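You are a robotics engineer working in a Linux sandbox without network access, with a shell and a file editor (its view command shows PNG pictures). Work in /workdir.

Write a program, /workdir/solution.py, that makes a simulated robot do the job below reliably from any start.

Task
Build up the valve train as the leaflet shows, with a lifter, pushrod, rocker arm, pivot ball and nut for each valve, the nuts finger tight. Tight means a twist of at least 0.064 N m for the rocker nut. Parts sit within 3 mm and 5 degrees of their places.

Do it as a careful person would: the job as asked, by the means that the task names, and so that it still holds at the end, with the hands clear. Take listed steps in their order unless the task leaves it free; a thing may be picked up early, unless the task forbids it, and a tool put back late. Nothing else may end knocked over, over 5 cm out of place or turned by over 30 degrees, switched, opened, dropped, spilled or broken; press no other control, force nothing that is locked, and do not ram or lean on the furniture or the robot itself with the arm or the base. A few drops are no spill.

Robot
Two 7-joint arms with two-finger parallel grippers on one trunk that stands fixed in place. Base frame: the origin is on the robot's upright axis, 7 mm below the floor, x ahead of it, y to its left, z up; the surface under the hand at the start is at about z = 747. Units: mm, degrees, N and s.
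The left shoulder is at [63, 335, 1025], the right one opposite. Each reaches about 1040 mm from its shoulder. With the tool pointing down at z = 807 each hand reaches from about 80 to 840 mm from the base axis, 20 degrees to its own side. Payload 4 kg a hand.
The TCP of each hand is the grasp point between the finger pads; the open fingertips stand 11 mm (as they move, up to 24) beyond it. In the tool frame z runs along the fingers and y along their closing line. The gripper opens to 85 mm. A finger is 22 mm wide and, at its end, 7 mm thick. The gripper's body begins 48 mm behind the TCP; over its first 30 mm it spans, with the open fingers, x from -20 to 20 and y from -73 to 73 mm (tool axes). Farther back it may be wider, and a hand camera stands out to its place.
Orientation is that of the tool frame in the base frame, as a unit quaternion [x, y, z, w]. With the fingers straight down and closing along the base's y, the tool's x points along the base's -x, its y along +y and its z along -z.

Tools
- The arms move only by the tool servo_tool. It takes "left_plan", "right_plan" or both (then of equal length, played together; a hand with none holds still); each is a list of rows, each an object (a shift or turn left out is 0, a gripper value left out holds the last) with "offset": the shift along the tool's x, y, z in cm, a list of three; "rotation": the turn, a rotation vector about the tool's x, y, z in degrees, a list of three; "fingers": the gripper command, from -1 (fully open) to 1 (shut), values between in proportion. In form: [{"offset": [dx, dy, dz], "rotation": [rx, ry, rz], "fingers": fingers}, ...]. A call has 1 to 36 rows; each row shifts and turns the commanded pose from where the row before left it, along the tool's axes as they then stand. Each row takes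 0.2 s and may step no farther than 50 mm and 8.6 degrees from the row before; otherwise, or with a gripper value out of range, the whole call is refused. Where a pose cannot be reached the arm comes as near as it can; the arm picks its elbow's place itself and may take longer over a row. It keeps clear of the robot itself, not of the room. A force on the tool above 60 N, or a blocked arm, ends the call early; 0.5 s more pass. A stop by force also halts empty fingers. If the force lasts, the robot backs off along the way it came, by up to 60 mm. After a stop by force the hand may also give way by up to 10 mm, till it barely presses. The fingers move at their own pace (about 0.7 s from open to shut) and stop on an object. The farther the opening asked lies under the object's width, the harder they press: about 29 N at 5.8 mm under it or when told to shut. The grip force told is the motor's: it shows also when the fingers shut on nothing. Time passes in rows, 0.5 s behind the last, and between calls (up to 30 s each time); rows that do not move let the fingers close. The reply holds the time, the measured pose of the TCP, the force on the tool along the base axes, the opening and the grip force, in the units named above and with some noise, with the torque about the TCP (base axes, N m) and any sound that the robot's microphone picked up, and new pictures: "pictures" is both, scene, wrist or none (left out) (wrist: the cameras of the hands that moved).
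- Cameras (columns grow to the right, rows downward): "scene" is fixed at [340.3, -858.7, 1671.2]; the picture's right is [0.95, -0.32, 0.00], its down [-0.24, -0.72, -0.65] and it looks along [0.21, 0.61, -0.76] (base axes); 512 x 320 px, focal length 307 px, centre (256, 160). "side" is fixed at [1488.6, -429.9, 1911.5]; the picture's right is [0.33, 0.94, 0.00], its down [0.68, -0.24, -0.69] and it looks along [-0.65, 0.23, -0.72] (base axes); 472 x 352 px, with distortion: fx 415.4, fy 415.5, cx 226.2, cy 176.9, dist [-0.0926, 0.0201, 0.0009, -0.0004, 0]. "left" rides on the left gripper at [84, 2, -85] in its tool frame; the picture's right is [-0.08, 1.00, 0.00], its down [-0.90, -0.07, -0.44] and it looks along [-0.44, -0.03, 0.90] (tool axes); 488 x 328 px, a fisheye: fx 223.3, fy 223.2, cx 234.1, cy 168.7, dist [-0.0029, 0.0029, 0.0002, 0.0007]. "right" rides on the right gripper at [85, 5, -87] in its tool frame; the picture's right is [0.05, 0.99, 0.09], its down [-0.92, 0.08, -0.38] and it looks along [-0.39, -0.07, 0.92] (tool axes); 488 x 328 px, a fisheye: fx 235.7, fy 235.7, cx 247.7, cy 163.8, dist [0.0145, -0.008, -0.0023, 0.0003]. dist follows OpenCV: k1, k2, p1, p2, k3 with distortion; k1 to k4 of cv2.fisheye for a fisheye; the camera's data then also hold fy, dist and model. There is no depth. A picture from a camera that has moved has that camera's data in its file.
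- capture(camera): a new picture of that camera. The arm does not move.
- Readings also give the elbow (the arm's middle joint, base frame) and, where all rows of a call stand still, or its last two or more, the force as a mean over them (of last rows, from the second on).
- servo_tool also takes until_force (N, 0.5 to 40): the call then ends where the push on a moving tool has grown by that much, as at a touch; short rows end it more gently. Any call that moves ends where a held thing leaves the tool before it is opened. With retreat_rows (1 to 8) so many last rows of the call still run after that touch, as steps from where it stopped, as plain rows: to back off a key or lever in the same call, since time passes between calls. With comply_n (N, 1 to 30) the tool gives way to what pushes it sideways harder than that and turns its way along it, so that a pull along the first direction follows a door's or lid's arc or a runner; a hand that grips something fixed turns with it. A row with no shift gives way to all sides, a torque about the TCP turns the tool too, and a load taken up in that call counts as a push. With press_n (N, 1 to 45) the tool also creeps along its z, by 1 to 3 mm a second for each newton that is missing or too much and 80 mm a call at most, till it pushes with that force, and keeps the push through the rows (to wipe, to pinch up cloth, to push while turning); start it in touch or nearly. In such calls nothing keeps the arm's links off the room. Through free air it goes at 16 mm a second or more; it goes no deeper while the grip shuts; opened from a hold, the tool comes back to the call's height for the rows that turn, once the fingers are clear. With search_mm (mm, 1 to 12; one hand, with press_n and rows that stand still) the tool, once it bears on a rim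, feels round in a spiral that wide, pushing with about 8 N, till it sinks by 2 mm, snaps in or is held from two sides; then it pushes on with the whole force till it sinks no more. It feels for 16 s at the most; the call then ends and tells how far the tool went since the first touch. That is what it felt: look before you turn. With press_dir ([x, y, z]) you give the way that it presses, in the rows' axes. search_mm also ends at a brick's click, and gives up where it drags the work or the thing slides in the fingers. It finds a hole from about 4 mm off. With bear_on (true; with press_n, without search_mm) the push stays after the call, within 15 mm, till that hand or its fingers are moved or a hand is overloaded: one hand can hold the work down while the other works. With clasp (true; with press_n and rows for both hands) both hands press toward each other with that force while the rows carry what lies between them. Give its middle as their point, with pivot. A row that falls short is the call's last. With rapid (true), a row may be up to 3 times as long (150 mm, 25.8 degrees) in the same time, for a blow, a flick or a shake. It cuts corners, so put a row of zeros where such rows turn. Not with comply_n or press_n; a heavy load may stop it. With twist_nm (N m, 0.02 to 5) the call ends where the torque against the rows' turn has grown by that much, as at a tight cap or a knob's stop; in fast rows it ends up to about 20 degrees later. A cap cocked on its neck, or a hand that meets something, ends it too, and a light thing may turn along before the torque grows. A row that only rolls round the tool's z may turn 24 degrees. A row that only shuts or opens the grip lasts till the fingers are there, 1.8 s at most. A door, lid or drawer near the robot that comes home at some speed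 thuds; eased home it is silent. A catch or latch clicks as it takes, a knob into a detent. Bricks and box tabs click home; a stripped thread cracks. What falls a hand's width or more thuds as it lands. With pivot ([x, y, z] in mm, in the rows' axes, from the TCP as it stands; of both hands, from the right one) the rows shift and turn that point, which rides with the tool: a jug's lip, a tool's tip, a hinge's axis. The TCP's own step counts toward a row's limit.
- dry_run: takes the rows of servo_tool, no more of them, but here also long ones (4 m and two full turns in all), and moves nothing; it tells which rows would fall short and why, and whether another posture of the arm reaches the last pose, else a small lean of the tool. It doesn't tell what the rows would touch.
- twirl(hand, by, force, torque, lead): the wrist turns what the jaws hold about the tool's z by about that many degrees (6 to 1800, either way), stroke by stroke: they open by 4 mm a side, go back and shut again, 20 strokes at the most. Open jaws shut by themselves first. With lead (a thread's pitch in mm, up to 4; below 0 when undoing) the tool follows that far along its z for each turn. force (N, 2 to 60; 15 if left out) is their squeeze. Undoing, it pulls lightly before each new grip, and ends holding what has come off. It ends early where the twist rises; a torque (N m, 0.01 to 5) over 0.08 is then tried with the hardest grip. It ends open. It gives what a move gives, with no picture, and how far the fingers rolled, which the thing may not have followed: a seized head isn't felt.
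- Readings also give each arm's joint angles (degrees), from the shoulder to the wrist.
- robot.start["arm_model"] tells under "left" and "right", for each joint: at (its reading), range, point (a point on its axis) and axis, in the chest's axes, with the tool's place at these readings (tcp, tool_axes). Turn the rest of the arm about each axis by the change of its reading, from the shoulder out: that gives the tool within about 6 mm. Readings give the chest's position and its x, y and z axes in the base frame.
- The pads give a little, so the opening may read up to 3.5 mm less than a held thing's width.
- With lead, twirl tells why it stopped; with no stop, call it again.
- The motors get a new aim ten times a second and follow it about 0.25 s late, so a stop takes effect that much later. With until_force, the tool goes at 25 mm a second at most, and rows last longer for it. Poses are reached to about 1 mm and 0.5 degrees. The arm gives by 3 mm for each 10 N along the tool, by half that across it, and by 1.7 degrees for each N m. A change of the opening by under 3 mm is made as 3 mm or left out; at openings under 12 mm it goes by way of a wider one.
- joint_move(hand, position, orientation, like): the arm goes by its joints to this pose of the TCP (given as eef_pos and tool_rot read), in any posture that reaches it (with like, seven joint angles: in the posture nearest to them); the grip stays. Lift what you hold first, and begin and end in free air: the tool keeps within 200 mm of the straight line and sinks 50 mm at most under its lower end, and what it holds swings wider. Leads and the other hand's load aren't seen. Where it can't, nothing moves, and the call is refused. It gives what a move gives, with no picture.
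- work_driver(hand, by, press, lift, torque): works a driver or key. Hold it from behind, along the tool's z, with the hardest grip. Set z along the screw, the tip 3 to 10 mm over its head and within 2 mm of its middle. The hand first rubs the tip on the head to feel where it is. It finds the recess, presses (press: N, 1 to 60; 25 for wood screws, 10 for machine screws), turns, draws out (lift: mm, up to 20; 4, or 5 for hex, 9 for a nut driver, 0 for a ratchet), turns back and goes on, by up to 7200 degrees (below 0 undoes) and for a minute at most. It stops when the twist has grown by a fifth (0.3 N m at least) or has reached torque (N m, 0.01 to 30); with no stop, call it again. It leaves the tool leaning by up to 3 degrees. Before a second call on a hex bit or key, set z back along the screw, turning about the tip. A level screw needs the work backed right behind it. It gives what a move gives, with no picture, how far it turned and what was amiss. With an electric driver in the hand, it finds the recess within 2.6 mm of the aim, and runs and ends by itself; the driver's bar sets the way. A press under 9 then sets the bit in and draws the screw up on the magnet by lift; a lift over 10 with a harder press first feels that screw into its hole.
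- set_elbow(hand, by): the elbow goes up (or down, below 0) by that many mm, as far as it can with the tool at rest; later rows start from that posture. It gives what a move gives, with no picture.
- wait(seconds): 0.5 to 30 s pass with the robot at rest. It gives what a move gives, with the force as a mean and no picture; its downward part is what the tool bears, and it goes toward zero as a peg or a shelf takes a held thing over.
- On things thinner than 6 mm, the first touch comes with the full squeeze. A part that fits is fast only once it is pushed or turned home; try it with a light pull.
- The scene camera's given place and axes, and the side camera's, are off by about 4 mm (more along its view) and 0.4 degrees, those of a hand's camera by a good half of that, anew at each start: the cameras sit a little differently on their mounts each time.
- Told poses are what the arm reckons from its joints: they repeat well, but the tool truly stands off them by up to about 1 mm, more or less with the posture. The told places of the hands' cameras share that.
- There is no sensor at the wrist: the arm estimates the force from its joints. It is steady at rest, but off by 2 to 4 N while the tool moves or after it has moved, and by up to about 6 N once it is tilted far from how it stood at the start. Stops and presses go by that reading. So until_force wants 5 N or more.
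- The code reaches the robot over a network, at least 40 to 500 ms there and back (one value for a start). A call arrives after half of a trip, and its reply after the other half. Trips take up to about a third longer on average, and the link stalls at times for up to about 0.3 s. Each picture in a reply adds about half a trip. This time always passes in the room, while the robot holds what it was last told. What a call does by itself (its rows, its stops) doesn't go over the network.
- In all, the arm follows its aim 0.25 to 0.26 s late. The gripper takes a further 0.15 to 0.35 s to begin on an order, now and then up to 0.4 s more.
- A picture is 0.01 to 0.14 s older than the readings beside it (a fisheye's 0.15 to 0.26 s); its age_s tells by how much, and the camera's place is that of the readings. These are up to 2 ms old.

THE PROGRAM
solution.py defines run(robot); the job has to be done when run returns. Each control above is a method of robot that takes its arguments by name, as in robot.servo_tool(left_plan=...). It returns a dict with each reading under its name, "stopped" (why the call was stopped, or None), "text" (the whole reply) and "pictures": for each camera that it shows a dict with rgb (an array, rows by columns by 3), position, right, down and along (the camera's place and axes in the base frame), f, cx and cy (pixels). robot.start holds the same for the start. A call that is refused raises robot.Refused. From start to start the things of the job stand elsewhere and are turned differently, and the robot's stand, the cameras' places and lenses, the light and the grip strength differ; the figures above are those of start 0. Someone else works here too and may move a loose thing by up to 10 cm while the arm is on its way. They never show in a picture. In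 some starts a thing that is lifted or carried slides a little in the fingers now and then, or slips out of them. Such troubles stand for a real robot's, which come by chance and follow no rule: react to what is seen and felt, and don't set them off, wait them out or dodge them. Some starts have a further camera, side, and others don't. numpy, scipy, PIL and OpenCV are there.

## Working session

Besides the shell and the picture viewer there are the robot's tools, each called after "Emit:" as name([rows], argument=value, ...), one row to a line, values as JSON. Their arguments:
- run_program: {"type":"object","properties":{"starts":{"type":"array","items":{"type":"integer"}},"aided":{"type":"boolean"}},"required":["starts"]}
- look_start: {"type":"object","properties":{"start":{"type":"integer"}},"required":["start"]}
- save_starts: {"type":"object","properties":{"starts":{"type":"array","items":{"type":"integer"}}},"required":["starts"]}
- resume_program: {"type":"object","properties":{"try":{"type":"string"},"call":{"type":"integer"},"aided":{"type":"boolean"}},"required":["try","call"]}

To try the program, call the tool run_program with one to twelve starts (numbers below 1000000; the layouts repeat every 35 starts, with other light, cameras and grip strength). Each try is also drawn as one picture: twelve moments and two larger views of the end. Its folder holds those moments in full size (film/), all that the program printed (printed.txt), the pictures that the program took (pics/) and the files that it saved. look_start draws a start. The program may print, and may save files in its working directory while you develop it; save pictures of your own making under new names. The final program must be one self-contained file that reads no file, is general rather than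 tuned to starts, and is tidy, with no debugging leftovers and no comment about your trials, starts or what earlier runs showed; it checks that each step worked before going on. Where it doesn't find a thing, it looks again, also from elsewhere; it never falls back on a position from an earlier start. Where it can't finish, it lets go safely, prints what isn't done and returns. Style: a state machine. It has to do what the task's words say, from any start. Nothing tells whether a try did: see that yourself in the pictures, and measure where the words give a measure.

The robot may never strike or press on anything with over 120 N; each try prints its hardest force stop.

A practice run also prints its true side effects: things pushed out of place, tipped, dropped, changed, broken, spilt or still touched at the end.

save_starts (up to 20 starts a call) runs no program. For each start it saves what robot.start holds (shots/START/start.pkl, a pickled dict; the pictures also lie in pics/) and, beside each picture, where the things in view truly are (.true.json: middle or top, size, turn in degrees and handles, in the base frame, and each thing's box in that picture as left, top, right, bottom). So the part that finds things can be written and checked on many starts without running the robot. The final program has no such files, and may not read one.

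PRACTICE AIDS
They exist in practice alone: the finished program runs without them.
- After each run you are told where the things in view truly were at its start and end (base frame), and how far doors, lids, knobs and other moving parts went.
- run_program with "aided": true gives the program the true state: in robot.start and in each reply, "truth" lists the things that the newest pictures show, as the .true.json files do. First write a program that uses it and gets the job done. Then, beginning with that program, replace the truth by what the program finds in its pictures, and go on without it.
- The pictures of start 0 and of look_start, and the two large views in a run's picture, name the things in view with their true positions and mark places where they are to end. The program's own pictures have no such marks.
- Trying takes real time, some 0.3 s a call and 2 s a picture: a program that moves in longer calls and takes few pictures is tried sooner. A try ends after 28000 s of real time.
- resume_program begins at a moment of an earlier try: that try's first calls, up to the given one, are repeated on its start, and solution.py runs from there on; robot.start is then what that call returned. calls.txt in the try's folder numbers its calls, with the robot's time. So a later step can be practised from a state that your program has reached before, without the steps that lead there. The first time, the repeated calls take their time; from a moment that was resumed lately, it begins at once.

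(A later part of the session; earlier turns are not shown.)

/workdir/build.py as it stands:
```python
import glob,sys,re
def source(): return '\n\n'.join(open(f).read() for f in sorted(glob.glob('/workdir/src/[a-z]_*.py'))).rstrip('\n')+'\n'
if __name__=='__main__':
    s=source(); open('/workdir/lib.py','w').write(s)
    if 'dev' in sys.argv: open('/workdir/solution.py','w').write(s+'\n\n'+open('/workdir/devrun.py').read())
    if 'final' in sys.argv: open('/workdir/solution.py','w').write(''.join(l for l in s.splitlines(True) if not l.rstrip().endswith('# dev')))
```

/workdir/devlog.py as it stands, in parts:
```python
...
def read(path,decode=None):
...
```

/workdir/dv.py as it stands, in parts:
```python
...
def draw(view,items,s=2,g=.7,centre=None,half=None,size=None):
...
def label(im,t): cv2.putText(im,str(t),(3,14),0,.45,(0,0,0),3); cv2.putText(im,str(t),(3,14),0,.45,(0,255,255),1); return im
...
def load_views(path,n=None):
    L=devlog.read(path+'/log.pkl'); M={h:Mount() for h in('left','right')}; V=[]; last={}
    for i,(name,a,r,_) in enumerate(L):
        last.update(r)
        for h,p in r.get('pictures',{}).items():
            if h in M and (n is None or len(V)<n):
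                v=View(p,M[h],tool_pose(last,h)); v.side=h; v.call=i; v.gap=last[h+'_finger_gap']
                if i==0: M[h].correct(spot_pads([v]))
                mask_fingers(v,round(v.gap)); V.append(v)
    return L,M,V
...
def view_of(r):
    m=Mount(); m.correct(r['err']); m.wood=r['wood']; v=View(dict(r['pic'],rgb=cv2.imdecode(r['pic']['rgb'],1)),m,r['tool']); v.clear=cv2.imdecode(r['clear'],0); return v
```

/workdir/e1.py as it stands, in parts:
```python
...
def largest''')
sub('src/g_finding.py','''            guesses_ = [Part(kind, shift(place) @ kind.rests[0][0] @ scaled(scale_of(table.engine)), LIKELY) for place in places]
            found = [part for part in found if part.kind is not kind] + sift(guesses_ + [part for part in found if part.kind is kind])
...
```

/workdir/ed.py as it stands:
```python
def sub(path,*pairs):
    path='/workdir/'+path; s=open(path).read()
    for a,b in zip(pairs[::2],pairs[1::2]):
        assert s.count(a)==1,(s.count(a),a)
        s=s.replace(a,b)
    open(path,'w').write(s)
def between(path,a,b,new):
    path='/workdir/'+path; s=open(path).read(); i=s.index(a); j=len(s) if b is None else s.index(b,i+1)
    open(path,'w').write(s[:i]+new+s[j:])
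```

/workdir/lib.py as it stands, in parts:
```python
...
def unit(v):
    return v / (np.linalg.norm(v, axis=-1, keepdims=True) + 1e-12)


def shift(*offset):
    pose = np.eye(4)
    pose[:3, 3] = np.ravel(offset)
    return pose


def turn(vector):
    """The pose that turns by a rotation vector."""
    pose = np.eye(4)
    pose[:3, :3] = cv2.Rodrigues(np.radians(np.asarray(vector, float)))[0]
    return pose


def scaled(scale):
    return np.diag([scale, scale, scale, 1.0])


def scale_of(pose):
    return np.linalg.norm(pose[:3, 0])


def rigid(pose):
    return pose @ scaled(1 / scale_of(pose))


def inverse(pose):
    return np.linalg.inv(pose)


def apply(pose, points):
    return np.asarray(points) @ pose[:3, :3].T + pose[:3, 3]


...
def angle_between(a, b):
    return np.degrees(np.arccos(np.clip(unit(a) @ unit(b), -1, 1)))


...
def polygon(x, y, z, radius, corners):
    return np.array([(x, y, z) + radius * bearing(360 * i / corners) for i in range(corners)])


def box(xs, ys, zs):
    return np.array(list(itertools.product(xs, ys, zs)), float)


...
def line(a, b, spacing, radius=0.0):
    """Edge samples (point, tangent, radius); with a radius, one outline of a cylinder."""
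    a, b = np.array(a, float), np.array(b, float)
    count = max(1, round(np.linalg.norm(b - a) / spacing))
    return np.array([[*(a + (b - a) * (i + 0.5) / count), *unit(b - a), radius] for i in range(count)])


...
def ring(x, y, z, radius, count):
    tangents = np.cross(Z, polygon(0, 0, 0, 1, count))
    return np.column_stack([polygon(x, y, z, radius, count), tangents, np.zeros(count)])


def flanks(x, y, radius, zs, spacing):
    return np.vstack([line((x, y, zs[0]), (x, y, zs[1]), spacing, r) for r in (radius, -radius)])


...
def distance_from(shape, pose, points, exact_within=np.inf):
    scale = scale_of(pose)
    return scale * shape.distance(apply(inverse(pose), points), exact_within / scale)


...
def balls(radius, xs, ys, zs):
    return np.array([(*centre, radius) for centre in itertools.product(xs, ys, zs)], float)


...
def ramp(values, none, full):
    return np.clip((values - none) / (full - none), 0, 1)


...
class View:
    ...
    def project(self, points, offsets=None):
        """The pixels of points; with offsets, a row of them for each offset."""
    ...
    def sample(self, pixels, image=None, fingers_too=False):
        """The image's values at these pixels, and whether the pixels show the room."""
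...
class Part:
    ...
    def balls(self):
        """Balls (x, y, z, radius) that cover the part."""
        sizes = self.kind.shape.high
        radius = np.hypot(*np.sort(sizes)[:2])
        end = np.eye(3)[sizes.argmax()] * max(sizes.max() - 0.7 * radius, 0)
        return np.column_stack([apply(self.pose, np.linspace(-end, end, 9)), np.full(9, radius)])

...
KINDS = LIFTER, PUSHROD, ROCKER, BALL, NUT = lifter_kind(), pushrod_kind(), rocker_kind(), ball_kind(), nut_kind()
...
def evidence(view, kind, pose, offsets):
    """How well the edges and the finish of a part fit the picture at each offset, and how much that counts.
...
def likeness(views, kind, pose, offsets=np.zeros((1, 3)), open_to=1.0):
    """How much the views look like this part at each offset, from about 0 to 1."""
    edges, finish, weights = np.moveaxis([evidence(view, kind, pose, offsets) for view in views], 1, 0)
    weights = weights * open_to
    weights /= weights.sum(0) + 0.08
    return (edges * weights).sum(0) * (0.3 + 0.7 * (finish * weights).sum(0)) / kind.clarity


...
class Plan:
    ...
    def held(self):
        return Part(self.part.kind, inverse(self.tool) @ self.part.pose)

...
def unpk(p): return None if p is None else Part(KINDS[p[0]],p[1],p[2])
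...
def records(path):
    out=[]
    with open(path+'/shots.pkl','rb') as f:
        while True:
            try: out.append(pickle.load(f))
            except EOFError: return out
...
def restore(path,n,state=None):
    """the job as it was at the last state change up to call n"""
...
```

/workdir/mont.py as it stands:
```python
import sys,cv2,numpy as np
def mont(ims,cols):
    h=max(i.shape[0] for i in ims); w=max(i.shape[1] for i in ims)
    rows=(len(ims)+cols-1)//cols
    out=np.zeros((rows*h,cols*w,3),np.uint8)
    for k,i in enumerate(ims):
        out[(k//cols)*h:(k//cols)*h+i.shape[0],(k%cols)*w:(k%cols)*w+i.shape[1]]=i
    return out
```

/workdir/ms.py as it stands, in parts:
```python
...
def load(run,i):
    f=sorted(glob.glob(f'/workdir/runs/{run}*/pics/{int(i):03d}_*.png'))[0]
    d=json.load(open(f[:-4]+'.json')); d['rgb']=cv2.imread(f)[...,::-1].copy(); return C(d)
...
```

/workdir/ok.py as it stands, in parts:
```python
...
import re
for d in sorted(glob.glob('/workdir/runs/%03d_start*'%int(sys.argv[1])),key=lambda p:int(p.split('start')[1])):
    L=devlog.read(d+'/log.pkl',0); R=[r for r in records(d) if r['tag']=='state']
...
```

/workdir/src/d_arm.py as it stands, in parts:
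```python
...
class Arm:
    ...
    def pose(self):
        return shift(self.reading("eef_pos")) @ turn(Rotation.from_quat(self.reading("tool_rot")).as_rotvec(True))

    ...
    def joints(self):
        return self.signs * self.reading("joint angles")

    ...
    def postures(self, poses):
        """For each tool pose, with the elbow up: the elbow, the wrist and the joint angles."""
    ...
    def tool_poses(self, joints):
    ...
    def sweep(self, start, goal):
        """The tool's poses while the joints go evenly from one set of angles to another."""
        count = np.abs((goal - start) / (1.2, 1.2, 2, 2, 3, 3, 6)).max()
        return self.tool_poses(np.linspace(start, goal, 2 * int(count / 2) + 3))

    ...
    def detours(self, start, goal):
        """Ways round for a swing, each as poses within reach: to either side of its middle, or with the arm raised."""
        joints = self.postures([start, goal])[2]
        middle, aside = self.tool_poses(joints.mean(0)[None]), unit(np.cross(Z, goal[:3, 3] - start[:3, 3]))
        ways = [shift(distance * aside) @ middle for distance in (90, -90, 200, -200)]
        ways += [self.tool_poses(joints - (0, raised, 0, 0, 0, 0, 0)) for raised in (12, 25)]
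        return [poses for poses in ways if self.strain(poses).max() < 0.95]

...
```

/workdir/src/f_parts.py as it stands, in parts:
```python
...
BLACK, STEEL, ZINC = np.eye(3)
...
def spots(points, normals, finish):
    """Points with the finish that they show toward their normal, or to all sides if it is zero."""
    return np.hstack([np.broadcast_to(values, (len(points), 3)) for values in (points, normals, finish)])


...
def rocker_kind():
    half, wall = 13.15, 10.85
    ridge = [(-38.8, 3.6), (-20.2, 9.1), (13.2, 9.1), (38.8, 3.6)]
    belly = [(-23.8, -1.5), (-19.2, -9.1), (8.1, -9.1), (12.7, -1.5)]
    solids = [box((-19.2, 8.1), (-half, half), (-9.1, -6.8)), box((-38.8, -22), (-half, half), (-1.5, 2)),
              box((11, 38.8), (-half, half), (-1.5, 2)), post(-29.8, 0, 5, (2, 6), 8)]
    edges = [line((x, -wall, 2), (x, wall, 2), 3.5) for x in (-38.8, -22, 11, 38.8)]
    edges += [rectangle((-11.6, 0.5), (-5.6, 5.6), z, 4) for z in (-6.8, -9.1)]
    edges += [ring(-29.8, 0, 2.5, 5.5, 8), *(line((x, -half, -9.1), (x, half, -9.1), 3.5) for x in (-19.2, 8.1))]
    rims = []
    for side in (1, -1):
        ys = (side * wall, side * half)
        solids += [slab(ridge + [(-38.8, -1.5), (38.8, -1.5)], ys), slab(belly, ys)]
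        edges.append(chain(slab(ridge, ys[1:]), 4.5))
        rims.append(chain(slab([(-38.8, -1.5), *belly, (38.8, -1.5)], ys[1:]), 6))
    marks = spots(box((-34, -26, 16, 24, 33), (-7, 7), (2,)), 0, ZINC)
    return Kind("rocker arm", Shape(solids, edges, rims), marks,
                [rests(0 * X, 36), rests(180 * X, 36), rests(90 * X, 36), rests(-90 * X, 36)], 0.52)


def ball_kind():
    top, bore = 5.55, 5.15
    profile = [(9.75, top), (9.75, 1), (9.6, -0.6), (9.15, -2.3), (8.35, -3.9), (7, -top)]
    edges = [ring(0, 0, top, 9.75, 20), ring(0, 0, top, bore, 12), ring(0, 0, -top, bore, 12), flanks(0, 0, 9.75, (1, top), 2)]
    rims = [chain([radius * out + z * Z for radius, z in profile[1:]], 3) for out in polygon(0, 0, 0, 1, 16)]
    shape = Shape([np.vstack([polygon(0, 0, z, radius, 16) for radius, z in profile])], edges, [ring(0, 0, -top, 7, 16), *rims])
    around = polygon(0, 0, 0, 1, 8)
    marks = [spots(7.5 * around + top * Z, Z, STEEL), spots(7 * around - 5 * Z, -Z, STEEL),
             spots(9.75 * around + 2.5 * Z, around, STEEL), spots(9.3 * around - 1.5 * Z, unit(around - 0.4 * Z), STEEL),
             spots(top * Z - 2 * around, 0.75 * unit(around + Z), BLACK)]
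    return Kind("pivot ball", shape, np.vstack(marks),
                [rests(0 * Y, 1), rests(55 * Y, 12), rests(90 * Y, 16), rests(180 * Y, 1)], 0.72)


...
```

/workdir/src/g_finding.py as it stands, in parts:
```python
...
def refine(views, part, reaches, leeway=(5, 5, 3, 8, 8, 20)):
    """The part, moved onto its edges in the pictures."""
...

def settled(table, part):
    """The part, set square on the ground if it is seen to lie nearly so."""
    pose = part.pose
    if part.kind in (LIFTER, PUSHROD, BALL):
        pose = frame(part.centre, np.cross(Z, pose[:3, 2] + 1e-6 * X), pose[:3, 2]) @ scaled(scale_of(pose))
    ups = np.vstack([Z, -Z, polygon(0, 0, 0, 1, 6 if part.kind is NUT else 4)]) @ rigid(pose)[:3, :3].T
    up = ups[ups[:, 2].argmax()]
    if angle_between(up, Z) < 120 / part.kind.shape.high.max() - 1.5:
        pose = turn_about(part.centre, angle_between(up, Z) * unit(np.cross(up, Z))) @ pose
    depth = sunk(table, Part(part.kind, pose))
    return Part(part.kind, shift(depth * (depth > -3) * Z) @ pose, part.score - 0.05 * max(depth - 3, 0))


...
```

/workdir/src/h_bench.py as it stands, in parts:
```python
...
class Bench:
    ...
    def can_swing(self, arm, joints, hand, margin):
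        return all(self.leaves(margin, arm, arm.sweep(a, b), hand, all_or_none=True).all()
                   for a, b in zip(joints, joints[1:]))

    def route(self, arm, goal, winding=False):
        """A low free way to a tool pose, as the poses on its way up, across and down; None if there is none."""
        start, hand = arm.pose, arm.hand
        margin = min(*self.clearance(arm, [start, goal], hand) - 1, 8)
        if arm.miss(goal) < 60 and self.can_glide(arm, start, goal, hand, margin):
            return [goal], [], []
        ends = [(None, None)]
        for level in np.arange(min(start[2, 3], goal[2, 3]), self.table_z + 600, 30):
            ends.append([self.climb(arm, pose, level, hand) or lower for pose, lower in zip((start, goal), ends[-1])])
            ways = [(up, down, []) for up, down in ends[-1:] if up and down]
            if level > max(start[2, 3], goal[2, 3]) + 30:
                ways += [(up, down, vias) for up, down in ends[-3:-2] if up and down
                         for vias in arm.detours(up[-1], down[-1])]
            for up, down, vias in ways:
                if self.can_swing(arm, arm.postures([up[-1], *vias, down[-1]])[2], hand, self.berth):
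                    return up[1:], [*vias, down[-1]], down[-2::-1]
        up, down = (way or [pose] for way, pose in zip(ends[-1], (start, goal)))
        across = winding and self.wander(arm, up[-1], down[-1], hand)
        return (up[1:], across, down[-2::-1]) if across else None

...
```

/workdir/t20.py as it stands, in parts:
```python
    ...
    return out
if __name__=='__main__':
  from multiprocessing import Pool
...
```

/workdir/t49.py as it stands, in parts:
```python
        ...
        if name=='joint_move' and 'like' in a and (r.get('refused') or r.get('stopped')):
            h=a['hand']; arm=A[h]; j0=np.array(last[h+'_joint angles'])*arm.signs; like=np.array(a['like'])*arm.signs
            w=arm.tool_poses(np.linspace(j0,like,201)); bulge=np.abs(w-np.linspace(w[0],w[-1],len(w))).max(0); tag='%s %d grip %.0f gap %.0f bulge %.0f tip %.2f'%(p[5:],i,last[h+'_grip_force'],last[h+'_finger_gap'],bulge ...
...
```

```bash
cd /workdir && cat > t50.py <<'E'
from dv import *
import re
out=[]
for d in sorted(glob.glob('runs/0[12][0-9]_start*')):
    if not os.path.exists(d+'/shots.pkl'): continue
    try: L=devlog.read(d+'/log.pkl',0); R=[r for r in records(d) if r['tag']=='state']
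    except Exception: continue
    if not R: continue
    E=inverse(rigid(R[-1]['engine'])); ev=[]
    for i,e in enumerate(L):
        if 'left the tool' in str(e[2].get('stopped')): ev.append((i,'left' if 'left hand' in e[2]['stopped'] else 'right','real'))
    for m in re.finditer(r'^ *(\d+) .*INJECT',open(d+'/out.txt').read(),re.M):
        i=int(m.group(1))+1; ev.append((i,'left' if 'left_plan' in L[i][1] else 'right','inj'))
    for i,h,w in ev:
        s=[r for r in R if r['n']<i and r.get('plan')]
        if not s: continue
        k=KINDS[s[-1]['plan']['part'][0]]; tcp=np.array(L[i][2][h+'_eef_pos'])
        mine=lambda e:[t for t in e[2].get('truth',[]) if k.name in t['name'] and not(k is ROCKER and 'nut' in t['name'])]
        old=np.array([t['centre'] for e in L[:i] for t in mine(e)] or [[0,0,0]])
        new=[t for e in L[i+2:i+55] for t in mine(e) if np.linalg.norm(old-t['centre'],axis=1).min()>4]
        if new: out.append((k.name,w,d[5:],i,apply(E,tcp).round().astype(int),apply(E,new[-1]['centre']).round().astype(int),int(new[-1].get('tilt',0))))
seen=set()
for k in KINDS:
    print(k.name,end=': ')
    for o in out:
        if o[0]==k.name and tuple(o[4]) not in seen:
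            seen.add(tuple(o[4])); print('%s x%d h%d d%d dx%d%s |'%(o[1][0],o[4][0],o[4][2],np.linalg.norm((o[5]-o[4])[:2]),(o[5]-o[4])[0],' FLOOR' if o[5][2]<-50 else ' HIGH' if o[5][2]>90 else ''),end=' ')
    print()
E
python t50.py
```

```text
lifter: r x-177 h108 d47 dx-3 | r x-154 h96 d37 dx-19 | i x-68 h226 d34 dx-31 | i x-45 h231 d57 dx37 | i x-14 h118 d86 dx-25 | i x104 h188 d46 dx29 | i x-177 h152 d45 dx-36 | i x20 h221 d52 dx42 | r x84 h162 d106 dx-105 | i x-144 h239 d53 dx31 | i x-72 h222 d126 dx-126 | i x29 h138 d40 dx-5 | r x-79 h82 d21 dx16 | i x81 h235 d87 dx84 | i x-84 h144 d47 dx47 | 
pushrod: r x98 h207 d301 dx-142 HIGH | r x47 h261 d267 dx-91 HIGH | r x113 h191 d83 dx9 | r x-95 h242 d55 dx-15 | r x-110 h250 d26 dx-10 | i x36 h289 d81 dx66 | i x-13 h301 d50 dx37 | i x-33 h347 d65 dx65 | i x-42 h275 d70 dx70 | i x8 h320 d66 dx41 | i x-82 h310 d67 dx66 | i x28 h363 d72 dx17 | i x-68 h312 d41 dx-2 | i x-39 h330 d69 dx68 | r x-197 h268 d87 dx23 FLOOR | 
rocker arm: i x45 h182 d16 dx3 | i x121 h194 d83 dx-61 | i x-28 h193 d36 dx-22 | i x124 h97 d44 dx-38 | i x131 h134 d121 dx7 | i x-17 h98 d14 dx10 | i x-108 h212 d137 dx-97 | r x204 h26 d250 dx-197 HIGH | 
pivot ball: r x-114 h167 d150 dx114 HIGH | r x-142 h81 d47 dx29 | r x38 h134 d3 dx3 | i x-131 h181 d4 dx-1 | i x20 h85 d24 dx2 | i x172 h128 d5 dx4 | i x-98 h139 d55 dx43 | i x-23 h149 d8 dx-7 | i x-178 h166 d3 dx-3 | i x56 h94 d1 dx1 | r x-121 h68 d40 dx36 | 
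nut: 
```

```bash
cd /workdir && cat > t51.py <<'E'
from dv import *
rng=np.random.default_rng(0); U=np.sort(np.exp(.6*rng.normal(size=20000))*np.cos(rng.uniform(0,np.pi,20000)))
def poff(inset,h,k): return 1-np.searchsorted(U,inset/((15+.2*h)*(.5 if k in(BALL,NUT) else 1)+25*(k is PUSHROD)))/len(U)
if __name__=='__main__':
  im=np.full((5*190,1300,3),255,np.uint8); tot={k:[] for k in KINDS}
  for d in sorted(sum((glob.glob('runs/%03d_start*'%int(a)) for a in sys.argv[1:]),[])):
    L=devlog.read(d+'/log.pkl',1); R=[r for r in records(d) if r['tag']=='state']; E=inverse(rigid(R[-1]['engine']))
    job=restore(d,R[-1]['n'])[0]; A={a.side:a for a in job.arms}; top=job.bench.table.top; last={}; st=[]
    for e in L: last=dict(last,**{k:v for k,v in e[2].items() if k[:4] in('left','righ')}); st.append(last)
    for r in R:
        if r['state']=='FIT':
            h=r['arm']; arm=A[h]; held=unpk(r['held']); P=[];W=[]
            for i in range(r['n']+1,len(L)):
                if L[i][1].get('pictures') or L[i][2].get('stopped'): break
                if 'time_s' not in L[i][2]: continue
                j=[np.array(st[x][h+'_joint angles'])*arm.signs for x in(i-1,i)]
                w=arm.tool_poses(np.linspace(*j,20)); P+=list((w@held.pose)[:,:3,3]); W+=[(L[i][2]['time_s']-L[i-1][2].get('time_s',L[i][2]['time_s']-2))/20]*20
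            if not P: continue
            P=np.array(P); flat=P*(1,1,0)+job.bench.table_z*Z; loc=apply(inverse(top[1]),flat); inset=(top[0].high[:2]-np.abs(loc[:,:2])).min(1)
            pr=poff(inset,P[:,2]-job.bench.table_z,held.kind); tot[held.kind].append(np.average(pr,weights=W))
            q=apply(E,P); o=KINDS.index(held.kind)
            for a,b,ins,p_ in zip(q,q[1:],inset,pr):
                c=(0,0,255) if p_>.05 else (160,160,160); x0=(o%2)*650+325; y0=(o//2)*310+300
                cv2.line(im,(int(x0-a[1]*.55),int(y0-(a[0]+250)*.55)),(int(x0-b[1]*.55),int(y0-(b[0]+250)*.55)),c,1); cv2.line(im,(x0-320,y0),(x0+320,y0),(0,0,0),1)
  cv2.imwrite('v/a.png',im)
  for k in KINDS: print(k.name,len(tot[k]),'%.3f'%np.mean(tot[k]),np.percentile(tot[k],[50,90,100]))
E
python t51.py 22 24
```

```text
lifter 73 0.006 [0.   0.01 0.04]
pushrod 74 0.033 [0.03 0.05 0.15]
rocker arm 68 0.007 [0.   0.01 0.11]
pivot ball 75 0.001 [0.   0.   0.06]
nut 68 0.007 [0.   0.01 0.16]
```

View /workdir/v/a.png

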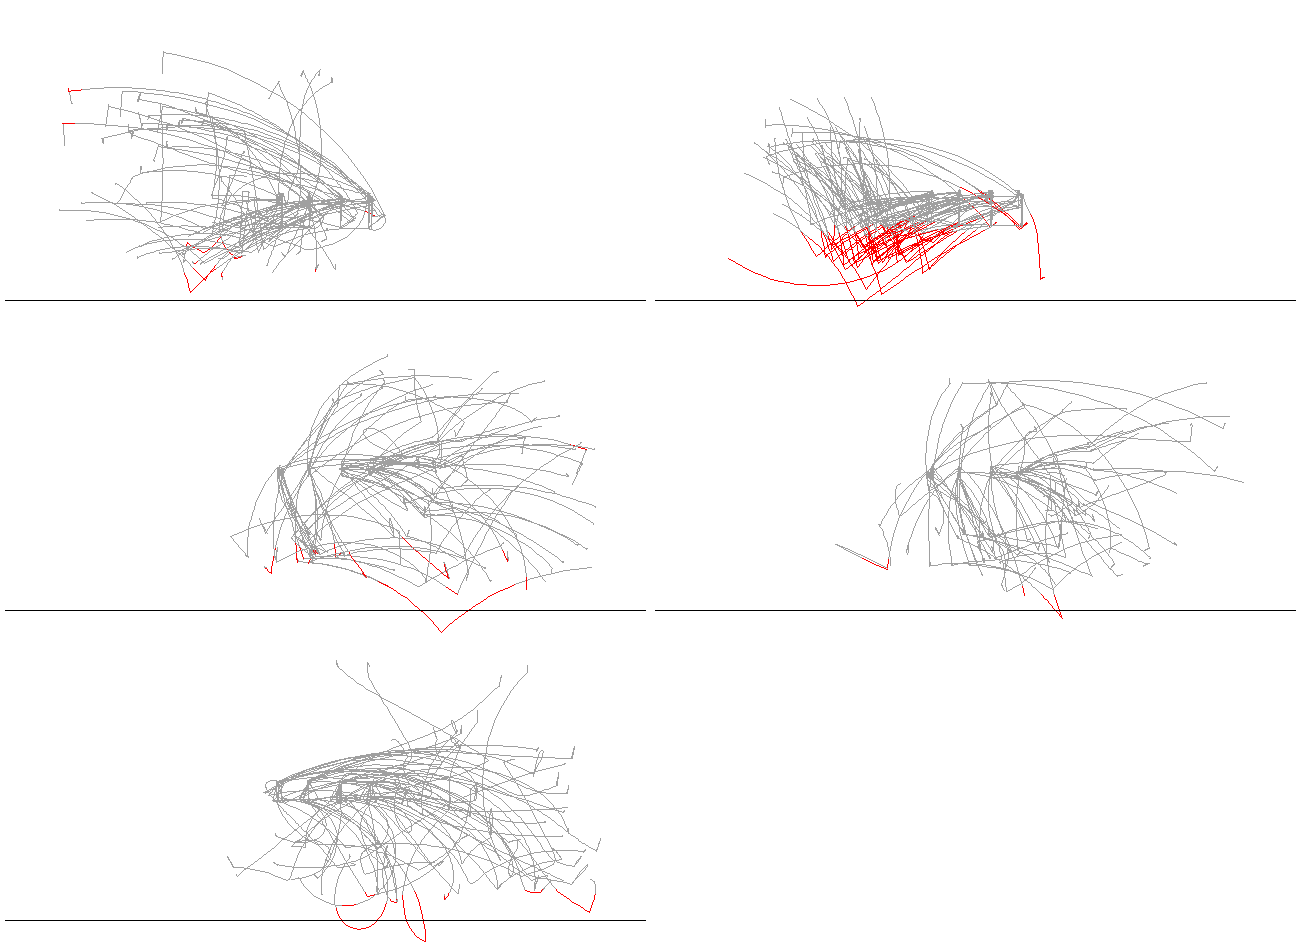

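```bash
cd /workdir && python - <<'E'
import ed
ed.sub('src/d_arm.py','for distance in (90, -90, 200, -200)]','for distance in (45, -45, 100, -100, 200, -200)]')
ed.sub('src/h_bench.py','''    def route(self, arm, goal, winding=False):''','''    def keeps_over_table(self, arm, joints):
        """Whether a swing carries the held part hardly nearer to the table's edge than it is at either end."""
        poses = np.concatenate([arm.sweep(a, b) for a, b in zip(joints, joints[1:])]) @ arm.held.pose
        beyond = distance_from(*self.table.top, poses[:, :3, 3] * (1, 1, 0) + self.table_z * Z)
        return beyond.max() < max(beyond[0], beyond[-1], -170) + 25

    def route(self, arm, goal, winding=False):''',
'''                if self.can_swing(arm, arm.postures([up[-1], *vias, down[-1]])[2], hand, self.berth):
                    return''','''                joints = arm.postures([up[-1], *vias, down[-1]])[2]
                fitting_way = winding or not arm.held or self.keeps_over_table(arm, joints)
                if fitting_way and self.can_swing(arm, joints, hand, self.berth):
                    return''')
E
cat > t52.py <<'E'
from dv import *
# all logged ball shots with truth tilt
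S=[]
for d in sorted(glob.glob('runs/02[0-4]_start*')):
    if not os.path.exists(d+'/shots.pkl'): continue
    L=devlog.read(d+'/log.pkl',0)
    for r in records(d):
        if 'pic' in r and r['part'] and KINDS[r['part'][0]] is BALL:
            p=unpk(r['part']); T=[t for e in L[max(r['n']-6,0):r['n']+1] for t in e[2].get('truth',[])][::-1]
            T=[t for t in T if 'pivot ball' in t['name'] and np.linalg.norm(p.centre-t['centre'])<7]
            if T: S.append((d[5:],r,T[0]))
pickle.dump(S,open('cache/balls.pkl','wb'))
print(len(S)); print([(d,r['n'],r['tag'][:3],round(t.get('tilt',0))) for d,r,t in S if t.get('tilt',0)>40])
E
python t52.py
```

```text
726
[('020_start13', 552, 'ins', 57), ('020_start13', 552, 'ins', 57), ('020_start13', 556, 'hov', 57), ('022_start13', 514, 'ins', 57), ('022_start13', 514, 'ins', 57), ('022_start13', 518, 'hov', 57), ('022_start18', 855, 'ins', 90), ('022_start18', 855, 'ins', 90), ('022_start18', 858, 'hov', 90), ('023_start0', 1349, 'ins', 180), ('023_start0', 1349, 'ins', 180), ('023_start0', 1353, 'hov', 180), ('023_start0', 1380, 'ins', 57), ('023_start0', 1380, 'ins', 57), ('023_start0', 1384, 'hov', 57), ('024_start11', 519, 'ins', 57), ('024_start11', 519, 'ins', 57), ('024_start11', 523, 'hov', 57), ('024_start17', 624, 'ins', 57), ('024_start17', 624, 'ins', 57), ('024_start17', 632, 'hov', 57), ('024_start26', 631, 'ins', 180), ('024_start26', 631, 'ins', 180), ('024_start26', 634, 'hov', 180), ('024_start26', 665, 'ove', 180), ('024_start26', 670, 'sea', 179)]
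```

```bash
cd /workdir && cat > t53.py <<'E'
from dv import *
S=pickle.load(open('cache/balls.pkl','rb')); ims=[]; raw=[]
for d,r,t in S:
    if t.get('tilt',0)>170:
        v=view_of(r); p=unpk(r['part']); s=scale_of(p.pose); out=[]
        for tilt in (0,180):
            q=Part(BALL,shift(t['centre'])@turn(tilt*Y)@scaled(s)); o=box(np.arange(-3,3.1,.3),np.arange(-3,3.1,.3),(0,)); sc=likeness([v],BALL,q.pose,o); q.pose=shift(o[sc.argmax()])@q.pose
            out.append((round(float(sc.max()),2),np.round(np.ravel(evidence(v,BALL,q.pose,np.zeros((1,3))))[:2],2)))
        print(d,r['n'],out)
        h=int(15*230/np.linalg.norm(v.eye-q.centre)); ims.append(draw(v,[(BALL.shape,q.pose)],centre=q.centre,half=h,size=200)); raw.append(draw(v,[],centre=q.centre,half=h,size=200))
cv2.imwrite('v/a.png',mont(ims+raw,8))
E
python t53.py
```

```text
023_start0 1349 [(0.94, array([0.76, 0.9 ])), (1.04, array([0.8 , 0.96]))]
023_start0 1349 [(1.04, array([0.81, 0.93])), (1.03, array([0.79, 0.96]))]
023_start0 1353 [(1.0, array([0.8 , 0.91])), (1.08, array([0.83, 0.96]))]
024_start26 631 [(0.89, array([0.69, 0.96])), (0.86, array([0.68, 0.96]))]
024_start26 631 [(0.54, array([0.56, 0.6 ])), (0.66, array([0.62, 0.71]))]
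024_start26 634 [(0.66, array([0.59, 0.75])), (0.83, array([0.67, 0.87]))]
024_start26 665 [(0.78, array([0.61, 0.91])), (0.98, array([0.76, 0.95]))]
024_start26 670 [(0.72, array([0.6 , 0.85])), (0.76, array([0.63, 0.84]))]
```

View /workdir/v/a.png

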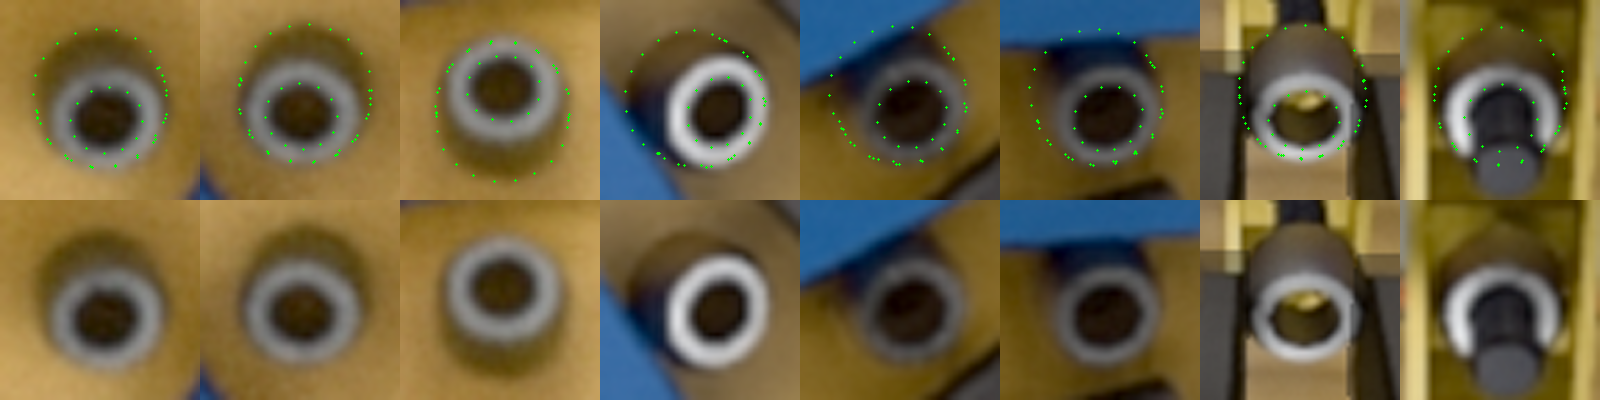

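```bash
cd /workdir && python - <<'E'
import ed
ed.sub('src/g_finding.py','''def settled(table, part):''','''def broad_face_shows(views, ball):
    """How clearly the views show a pivot ball's top as a broad ring and its foot as a narrow one; negative if reversed."""
    total, around = 0, polygon(0, 0, 0, 1, 16)
    offsets = box(np.arange(-5, 5.1, 0.4), np.arange(-5, 5.1, 0.4), (0,)) @ ball.pose[:3, :3].T
    for view in views:
        squareness = unit(ball.pose[:3, 2]) @ unit(view.eye - ball.centre)
        rings = np.vstack([radius * around + np.sign(squareness) * BALL.shape.high * Z for radius in (3.8, 6.4, 8.6)])
        colours, shown = view.sample(view.project(apply(ball.pose, rings), offsets))
        bore, inner, outer = np.split(np.log(colours.min(2) + 25), 3, axis=1)
        contrast = (inner - bore).mean(1) - inner.std(1)
        best = contrast.argmax()
        fading = np.median((inner - outer)[best]) / (inner - bore)[best].mean()
        weight = ramp(abs(squareness), 0.45, 0.75) * ramp(contrast[best], 0.1, 0.4) * shown[best].mean()
        total += weight * np.clip(0.35 - fading, -0.5, 0.5)
    return total


def settled(table, part):''')
E
cat > t54.py <<'E'
from dv import *
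S=pickle.load(open('cache/balls.pkl','rb')); G={}
for d,r,t in S:
    v=view_of(r); p=unpk(r['part']); x=broad_face_shows([v],p); tilt=t.get('tilt',0)
    if tilt>40: print(d[2:],r['n'],r['tag'][:3],round(tilt),'model %.0f'%angle_between(p.pose[:3,2],Z),'%.2f'%x,end=' | ')
    else: G.setdefault(r['tag'],[]).append((round(float(x),2),d[2:],r['n']))
for k,v in G.items(): print('\n',k,len(v),np.percentile([a[0] for a in v],[5,50,95]),sorted(v)[:6])
E
python t54.py
```

```text
0_start13 552 ins 57 model 60 0.31 | 0_start13 552 ins 57 model 60 0.37 | 0_start13 556 hov 57 model 60 0.29 | 2_start13 514 ins 57 model 59 0.32 | 2_start13 514 ins 57 model 59 0.39 | 2_start13 518 hov 57 model 59 0.30 | 2_start18 855 ins 90 model 90 0.00 | 2_start18 855 ins 90 model 90 0.00 | 2_start18 858 hov 90 model 90 0.00 | 3_start0 1349 ins 180 model 167 -0.02 | 3_start0 1349 ins 180 model 167 -0.06 | 3_start0 1353 hov 180 model 167 -0.03 | 3_start0 1380 ins 57 model 59 0.11 | 3_start0 1380 ins 57 model 59 0.36 | 3_start0 1384 hov 57 model 59 0.01 | 4_start11 519 ins 57 model 65 0.00 | 4_start11 519 ins 57 model 65 0.00 | 4_start11 523 hov 57 model 65 0.00 | 4_start17 624 ins 57 model 60 0.29 | 4_start17 624 ins 57 model 60 0.00 | 4_start17 632 hov 57 model 60 0.00 | 4_start26 631 ins 180 model 16 0.12 | 4_start26 631 ins 180 model 16 -0.01 | 4_start26 634 hov 180 model 16 -0.11 | 4_start26 665 ove 180 model 1 -0.17 | 4_start26 670 sea 179 model 0 -0.49 | 
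 inspect 276 [0.1  0.34 0.38] [(0.0, '0_start34', 526), (0.0, '0_start34', 531), (0.0, '0_start34', 536), (0.0, '0_start34', 903), (0.0, '0_start34', 1016), (0.0, '0_start34', 1056)]

 hover 125 [-0.01  0.33  0.37] [(-0.07, '0_start6', 577), (-0.04, '0_start1', 692), (-0.02, '0_start1', 498), (-0.02, '0_start1', 672), (-0.02, '1_start34', 549), (-0.01, '1_start34', 527)]

 over seat 108 [0.   0.21 0.31] [(-0.29, '2_start34', 485), (-0.07, '2_start18', 845), (0.0, '0_start13', 466), (0.0, '2_start1', 474), (0.0, '2_start18', 869), (0.0, '2_start23', 468)]

 seated 191 [0.   0.35 0.49] [(0.0, '0_start1', 568), (0.0, '0_start1', 760), (0.0, '0_start1', 897), (0.0, '0_start1', 1029), (0.0, '0_start1', 1156), (0.0, '0_start1', 1243)]
```

```bash
cd /workdir && cat > t55.py <<'E'
from dv import *
S=pickle.load(open('cache/balls.pkl','rb')); im=np.full((600,1200,3),255,np.uint8); RR=np.arange(2,13,.25); around=polygon(0,0,0,1,24)
for d,r,t in sorted(S,key=lambda s:s[2].get('tilt',0)):
    view=view_of(r); ball=unpk(r['part']); sq=unit(ball.pose[:3,2])@unit(view.eye-ball.centre)
    if abs(sq)<.6: continue
    offsets=box(np.arange(-5,5.1,.4),np.arange(-5,5.1,.4),(0,))@ball.pose[:3,:3].T
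    rings=np.vstack([x*around+np.sign(sq)*BALL.shape.high*Z for x in RR]); c,sh=view.sample(view.project(apply(ball.pose,rings),offsets)); w=c.min(2).reshape(len(offsets),len(RR),-1)
    i,b=w[:,list(RR).index(6.5)],w[:,list(RR).index(3.75)]; con=(i-b).mean(1)-i.std(1); k=con.argmax()
    prof=np.median(w[k],1); prof=(prof-prof.min())/np.ptp(prof); o=['inspect','hover','over seat','seated'].index(r['tag']); tl=t.get('tilt',0)
    cv2.polylines(im,[np.int32(np.c_[(o%2)*600+(RR-2)*50,(o//2)*300+290-prof*280])],False,(0,0,255) if tl>170 else (0,160,0) if tl>40 else (170,170,170))
for o in range(4):
    for x in range(2,13): cv2.putText(im,str(x),((o%2)*600+(x-2)*50,(o//2)*300+298),0,.4,(0,0,0))
cv2.imwrite('v/a.png',im)
E
python t55.py
```

```text
(no output)
```

View /workdir/v/a.png

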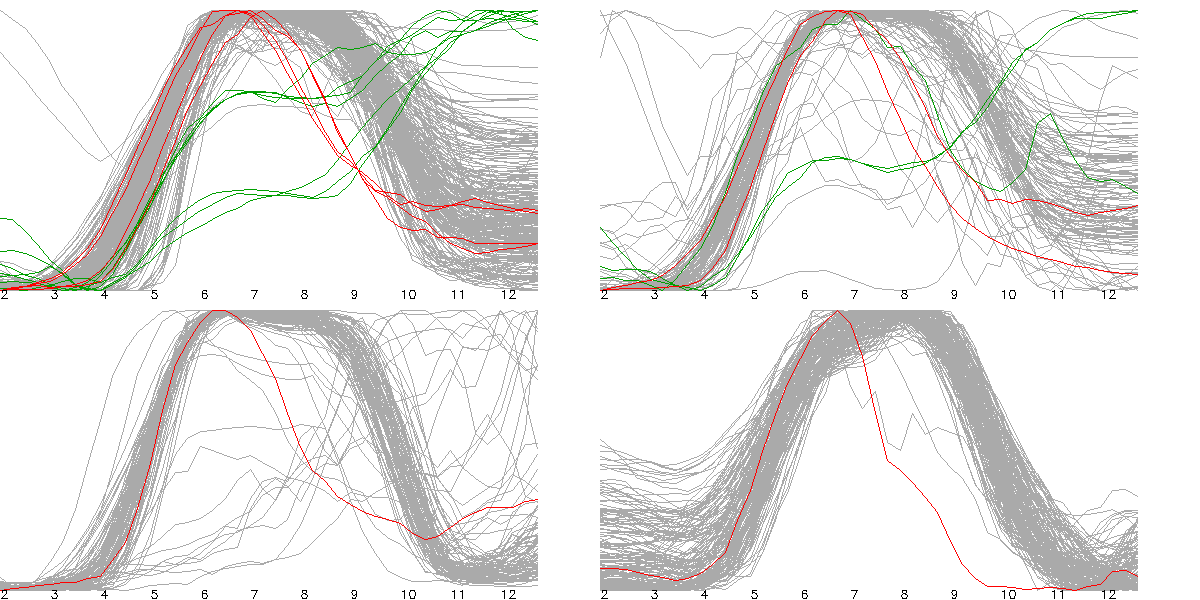

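```bash
cd /workdir && cat > t56.py <<'E'
from dv import *
S=pickle.load(open('cache/balls.pkl','rb')); G={}
for d,r,t in S:
    v=view_of(r); p=unpk(r['part']); tilt=t.get('tilt',0)
    if tilt>170 and p.pose[2,2]>0: p=p.flipped
    G.setdefault((r['tag'],int(round(tilt/60))),[]).append(refine([v],p,(2,1.5),(1,1,1,3,3,3)).score)
print({k:round(float(np.mean(v)),3) for k,v in G.items()})
E
python t56.py; python - <<'E'
import ed
ed.between('src/g_finding.py','''        rings = np.vstack([radius * around + np.sign''','''    return total


def settled''','''        face = np.sign(squareness) * BALL.shape.high * Z
        rings = np.vstack([face + radius * around for radius in (3.8, 6.6, 8.8, 11)])
        colours, shown = view.sample(view.project(apply(ball.pose, rings), offsets))
        bore, inner, _, _ = np.split(colours.min(2), 4, axis=1)
        contrast = (inner - bore).mean(1) - inner.std(1)
        best = contrast.argmax()
        _, narrow, broad = np.median(np.linalg.norm(np.diff(np.split(colours[best], 4), axis=0), axis=2), axis=1)
        weight = ramp(abs(squareness), 0.45, 0.75) * ramp(contrast[best], 10, 30) * shown[best].mean()
        total += np.sign(squareness) * weight * (broad - narrow) / (broad + narrow + 10)
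''')
ed.sub('src/f_parts.py','''    profile = [(9.75, top), (9.75, 1), (9.6, -0.6), (9.15, -2.3), (8.35, -3.9), (7, -top)]
    edges = [ring(0, 0, top, 9.75, 20), ring(0, 0, top, bore, 12), ring(0, 0, -top, bore, 12), flanks(0, 0, 9.75, (1, top), 2)]
''','''    profile = [(9.75, top), (9.75, 0.5), (9.6, -1.2), (9.2, -2.7), (8.55, -4.2), (7.65, -top)]
    edges = [ring(0, 0, top, 9.75, 20), ring(0, 0, top, bore, 12), ring(0, 0, -top, 7.65, 16),
             ring(0, 0, -top, bore, 12), flanks(0, 0, 9.75, (0.5, top), 2)]
''','''edges, [ring(0, 0, -top, 7, 16), *rims])''','''edges, rims)''','spots(7 * around - 5 * Z, -Z, STEEL)','spots(6.4 * around - top * Z, -Z, STEEL)')
E
python t56.py; python t54.py
```

```text
{('inspect', 0): 1.031, ('hover', 0): 0.898, ('over seat', 0): 0.861, ('seated', 0): 0.568, ('inspect', 1): 0.779, ('hover', 1): 0.819, ('inspect', 2): 0.76, ('hover', 2): 0.797, ('inspect', 3): 0.787, ('hover', 3): 0.852, ('over seat', 3): 0.933, ('seated', 3): 0.74}
{('inspect', 0): 1.004, ('hover', 0): 0.895, ('over seat', 0): 0.84, ('seated', 0): 0.569, ('inspect', 1): 0.761, ('hover', 1): 0.802, ('inspect', 2): 0.787, ('hover', 2): 0.796, ('inspect', 3): 0.806, ('hover', 3): 0.876, ('over seat', 3): 0.989, ('seated', 3): 0.687}
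0_start13 552 ins 57 model 60 0.11 | 0_start13 552 ins 57 model 60 0.55 | 0_start13 556 hov 57 model 60 0.28 | 2_start13 514 ins 57 model 59 0.11 | 2_start13 514 ins 57 model 59 0.53 | 2_start13 518 hov 57 model 59 0.10 | 2_start18 855 ins 90 model 90 0.00 | 2_start18 855 ins 90 model 90 0.00 | 2_start18 858 hov 90 model 90 0.00 | 3_start0 1349 ins 180 model 167 0.11 | 3_start0 1349 ins 180 model 167 0.16 | 3_start0 1353 hov 180 model 167 0.08 | 3_start0 1380 ins 57 model 59 0.00 | 3_start0 1380 ins 57 model 59 0.04 | 3_start0 1384 hov 57 model 59 0.05 | 4_start11 519 ins 57 model 65 0.00 | 4_start11 519 ins 57 model 65 0.00 | 4_start11 523 hov 57 model 65 0.00 | 4_start17 624 ins 57 model 60 0.42 | 4_start17 624 ins 57 model 60 0.00 | 4_start17 632 hov 57 model 60 0.00 | 4_start26 631 ins 180 model 16 -0.07 | 4_start26 631 ins 180 model 16 -0.10 | 4_start26 634 hov 180 model 16 -0.32 | 4_start26 665 ove 180 model 1 -0.49 | 4_start26 670 sea 179 model 0 -0.59 | 
 inspect 276 [0.   0.57 0.85] [(0.0, '0_start1', 484), (0.0, '0_start1', 494), (0.0, '0_start1', 504), (0.0, '0_start1', 668), (0.0, '0_start1', 668), (0.0, '0_start1', 678)]

 hover 125 [0.   0.58 0.82] [(0.0, '0_start1', 488), (0.0, '0_start1', 498), (0.0, '0_start1', 672), (0.0, '0_start1', 682), (0.0, '0_start1', 692), (0.0, '0_start1', 702)]

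 over seat 108 [0.   0.4  0.72] [(-0.21, '2_start34', 485), (-0.12, '2_start18', 845), (0.0, '0_start13', 466), (0.0, '2_start1', 474), (0.0, '2_start18', 869), (0.0, '2_start23', 468)]

 seated 191 [0.   0.48 0.83] [(-0.42, '2_start14', 732), (0.0, '0_start1', 568), (0.0, '0_start1', 572), (0.0, '0_start1', 760), (0.0, '0_start1', 897), (0.0, '0_start1', 1029)]
```

```bash
cd /workdir && cat > t57.py <<'E'
from dv import *
S=pickle.load(open('cache/balls.pkl','rb')); ims=[]; seen={}
for d,r,t in S:
    v=view_of(r); p=unpk(r['part']); x=broad_face_shows([v],p); tilt=t.get('tilt',0)
    if tilt<40 and x<.03 and seen.setdefault((d[4:],r['tag'],x<0),r) is r:
        ims.append(label(draw(v,[(BALL.shape,p.pose)],centre=p.centre,half=int(18*230/np.linalg.norm(v.eye-p.centre)),size=160),'%s %s %.2f'%(d[9:],r['tag'][:3],x)))
cv2.imwrite('v/a.png',mont(ims,9)); print(len(ims))
E
python t57.py
```

```text
34
```

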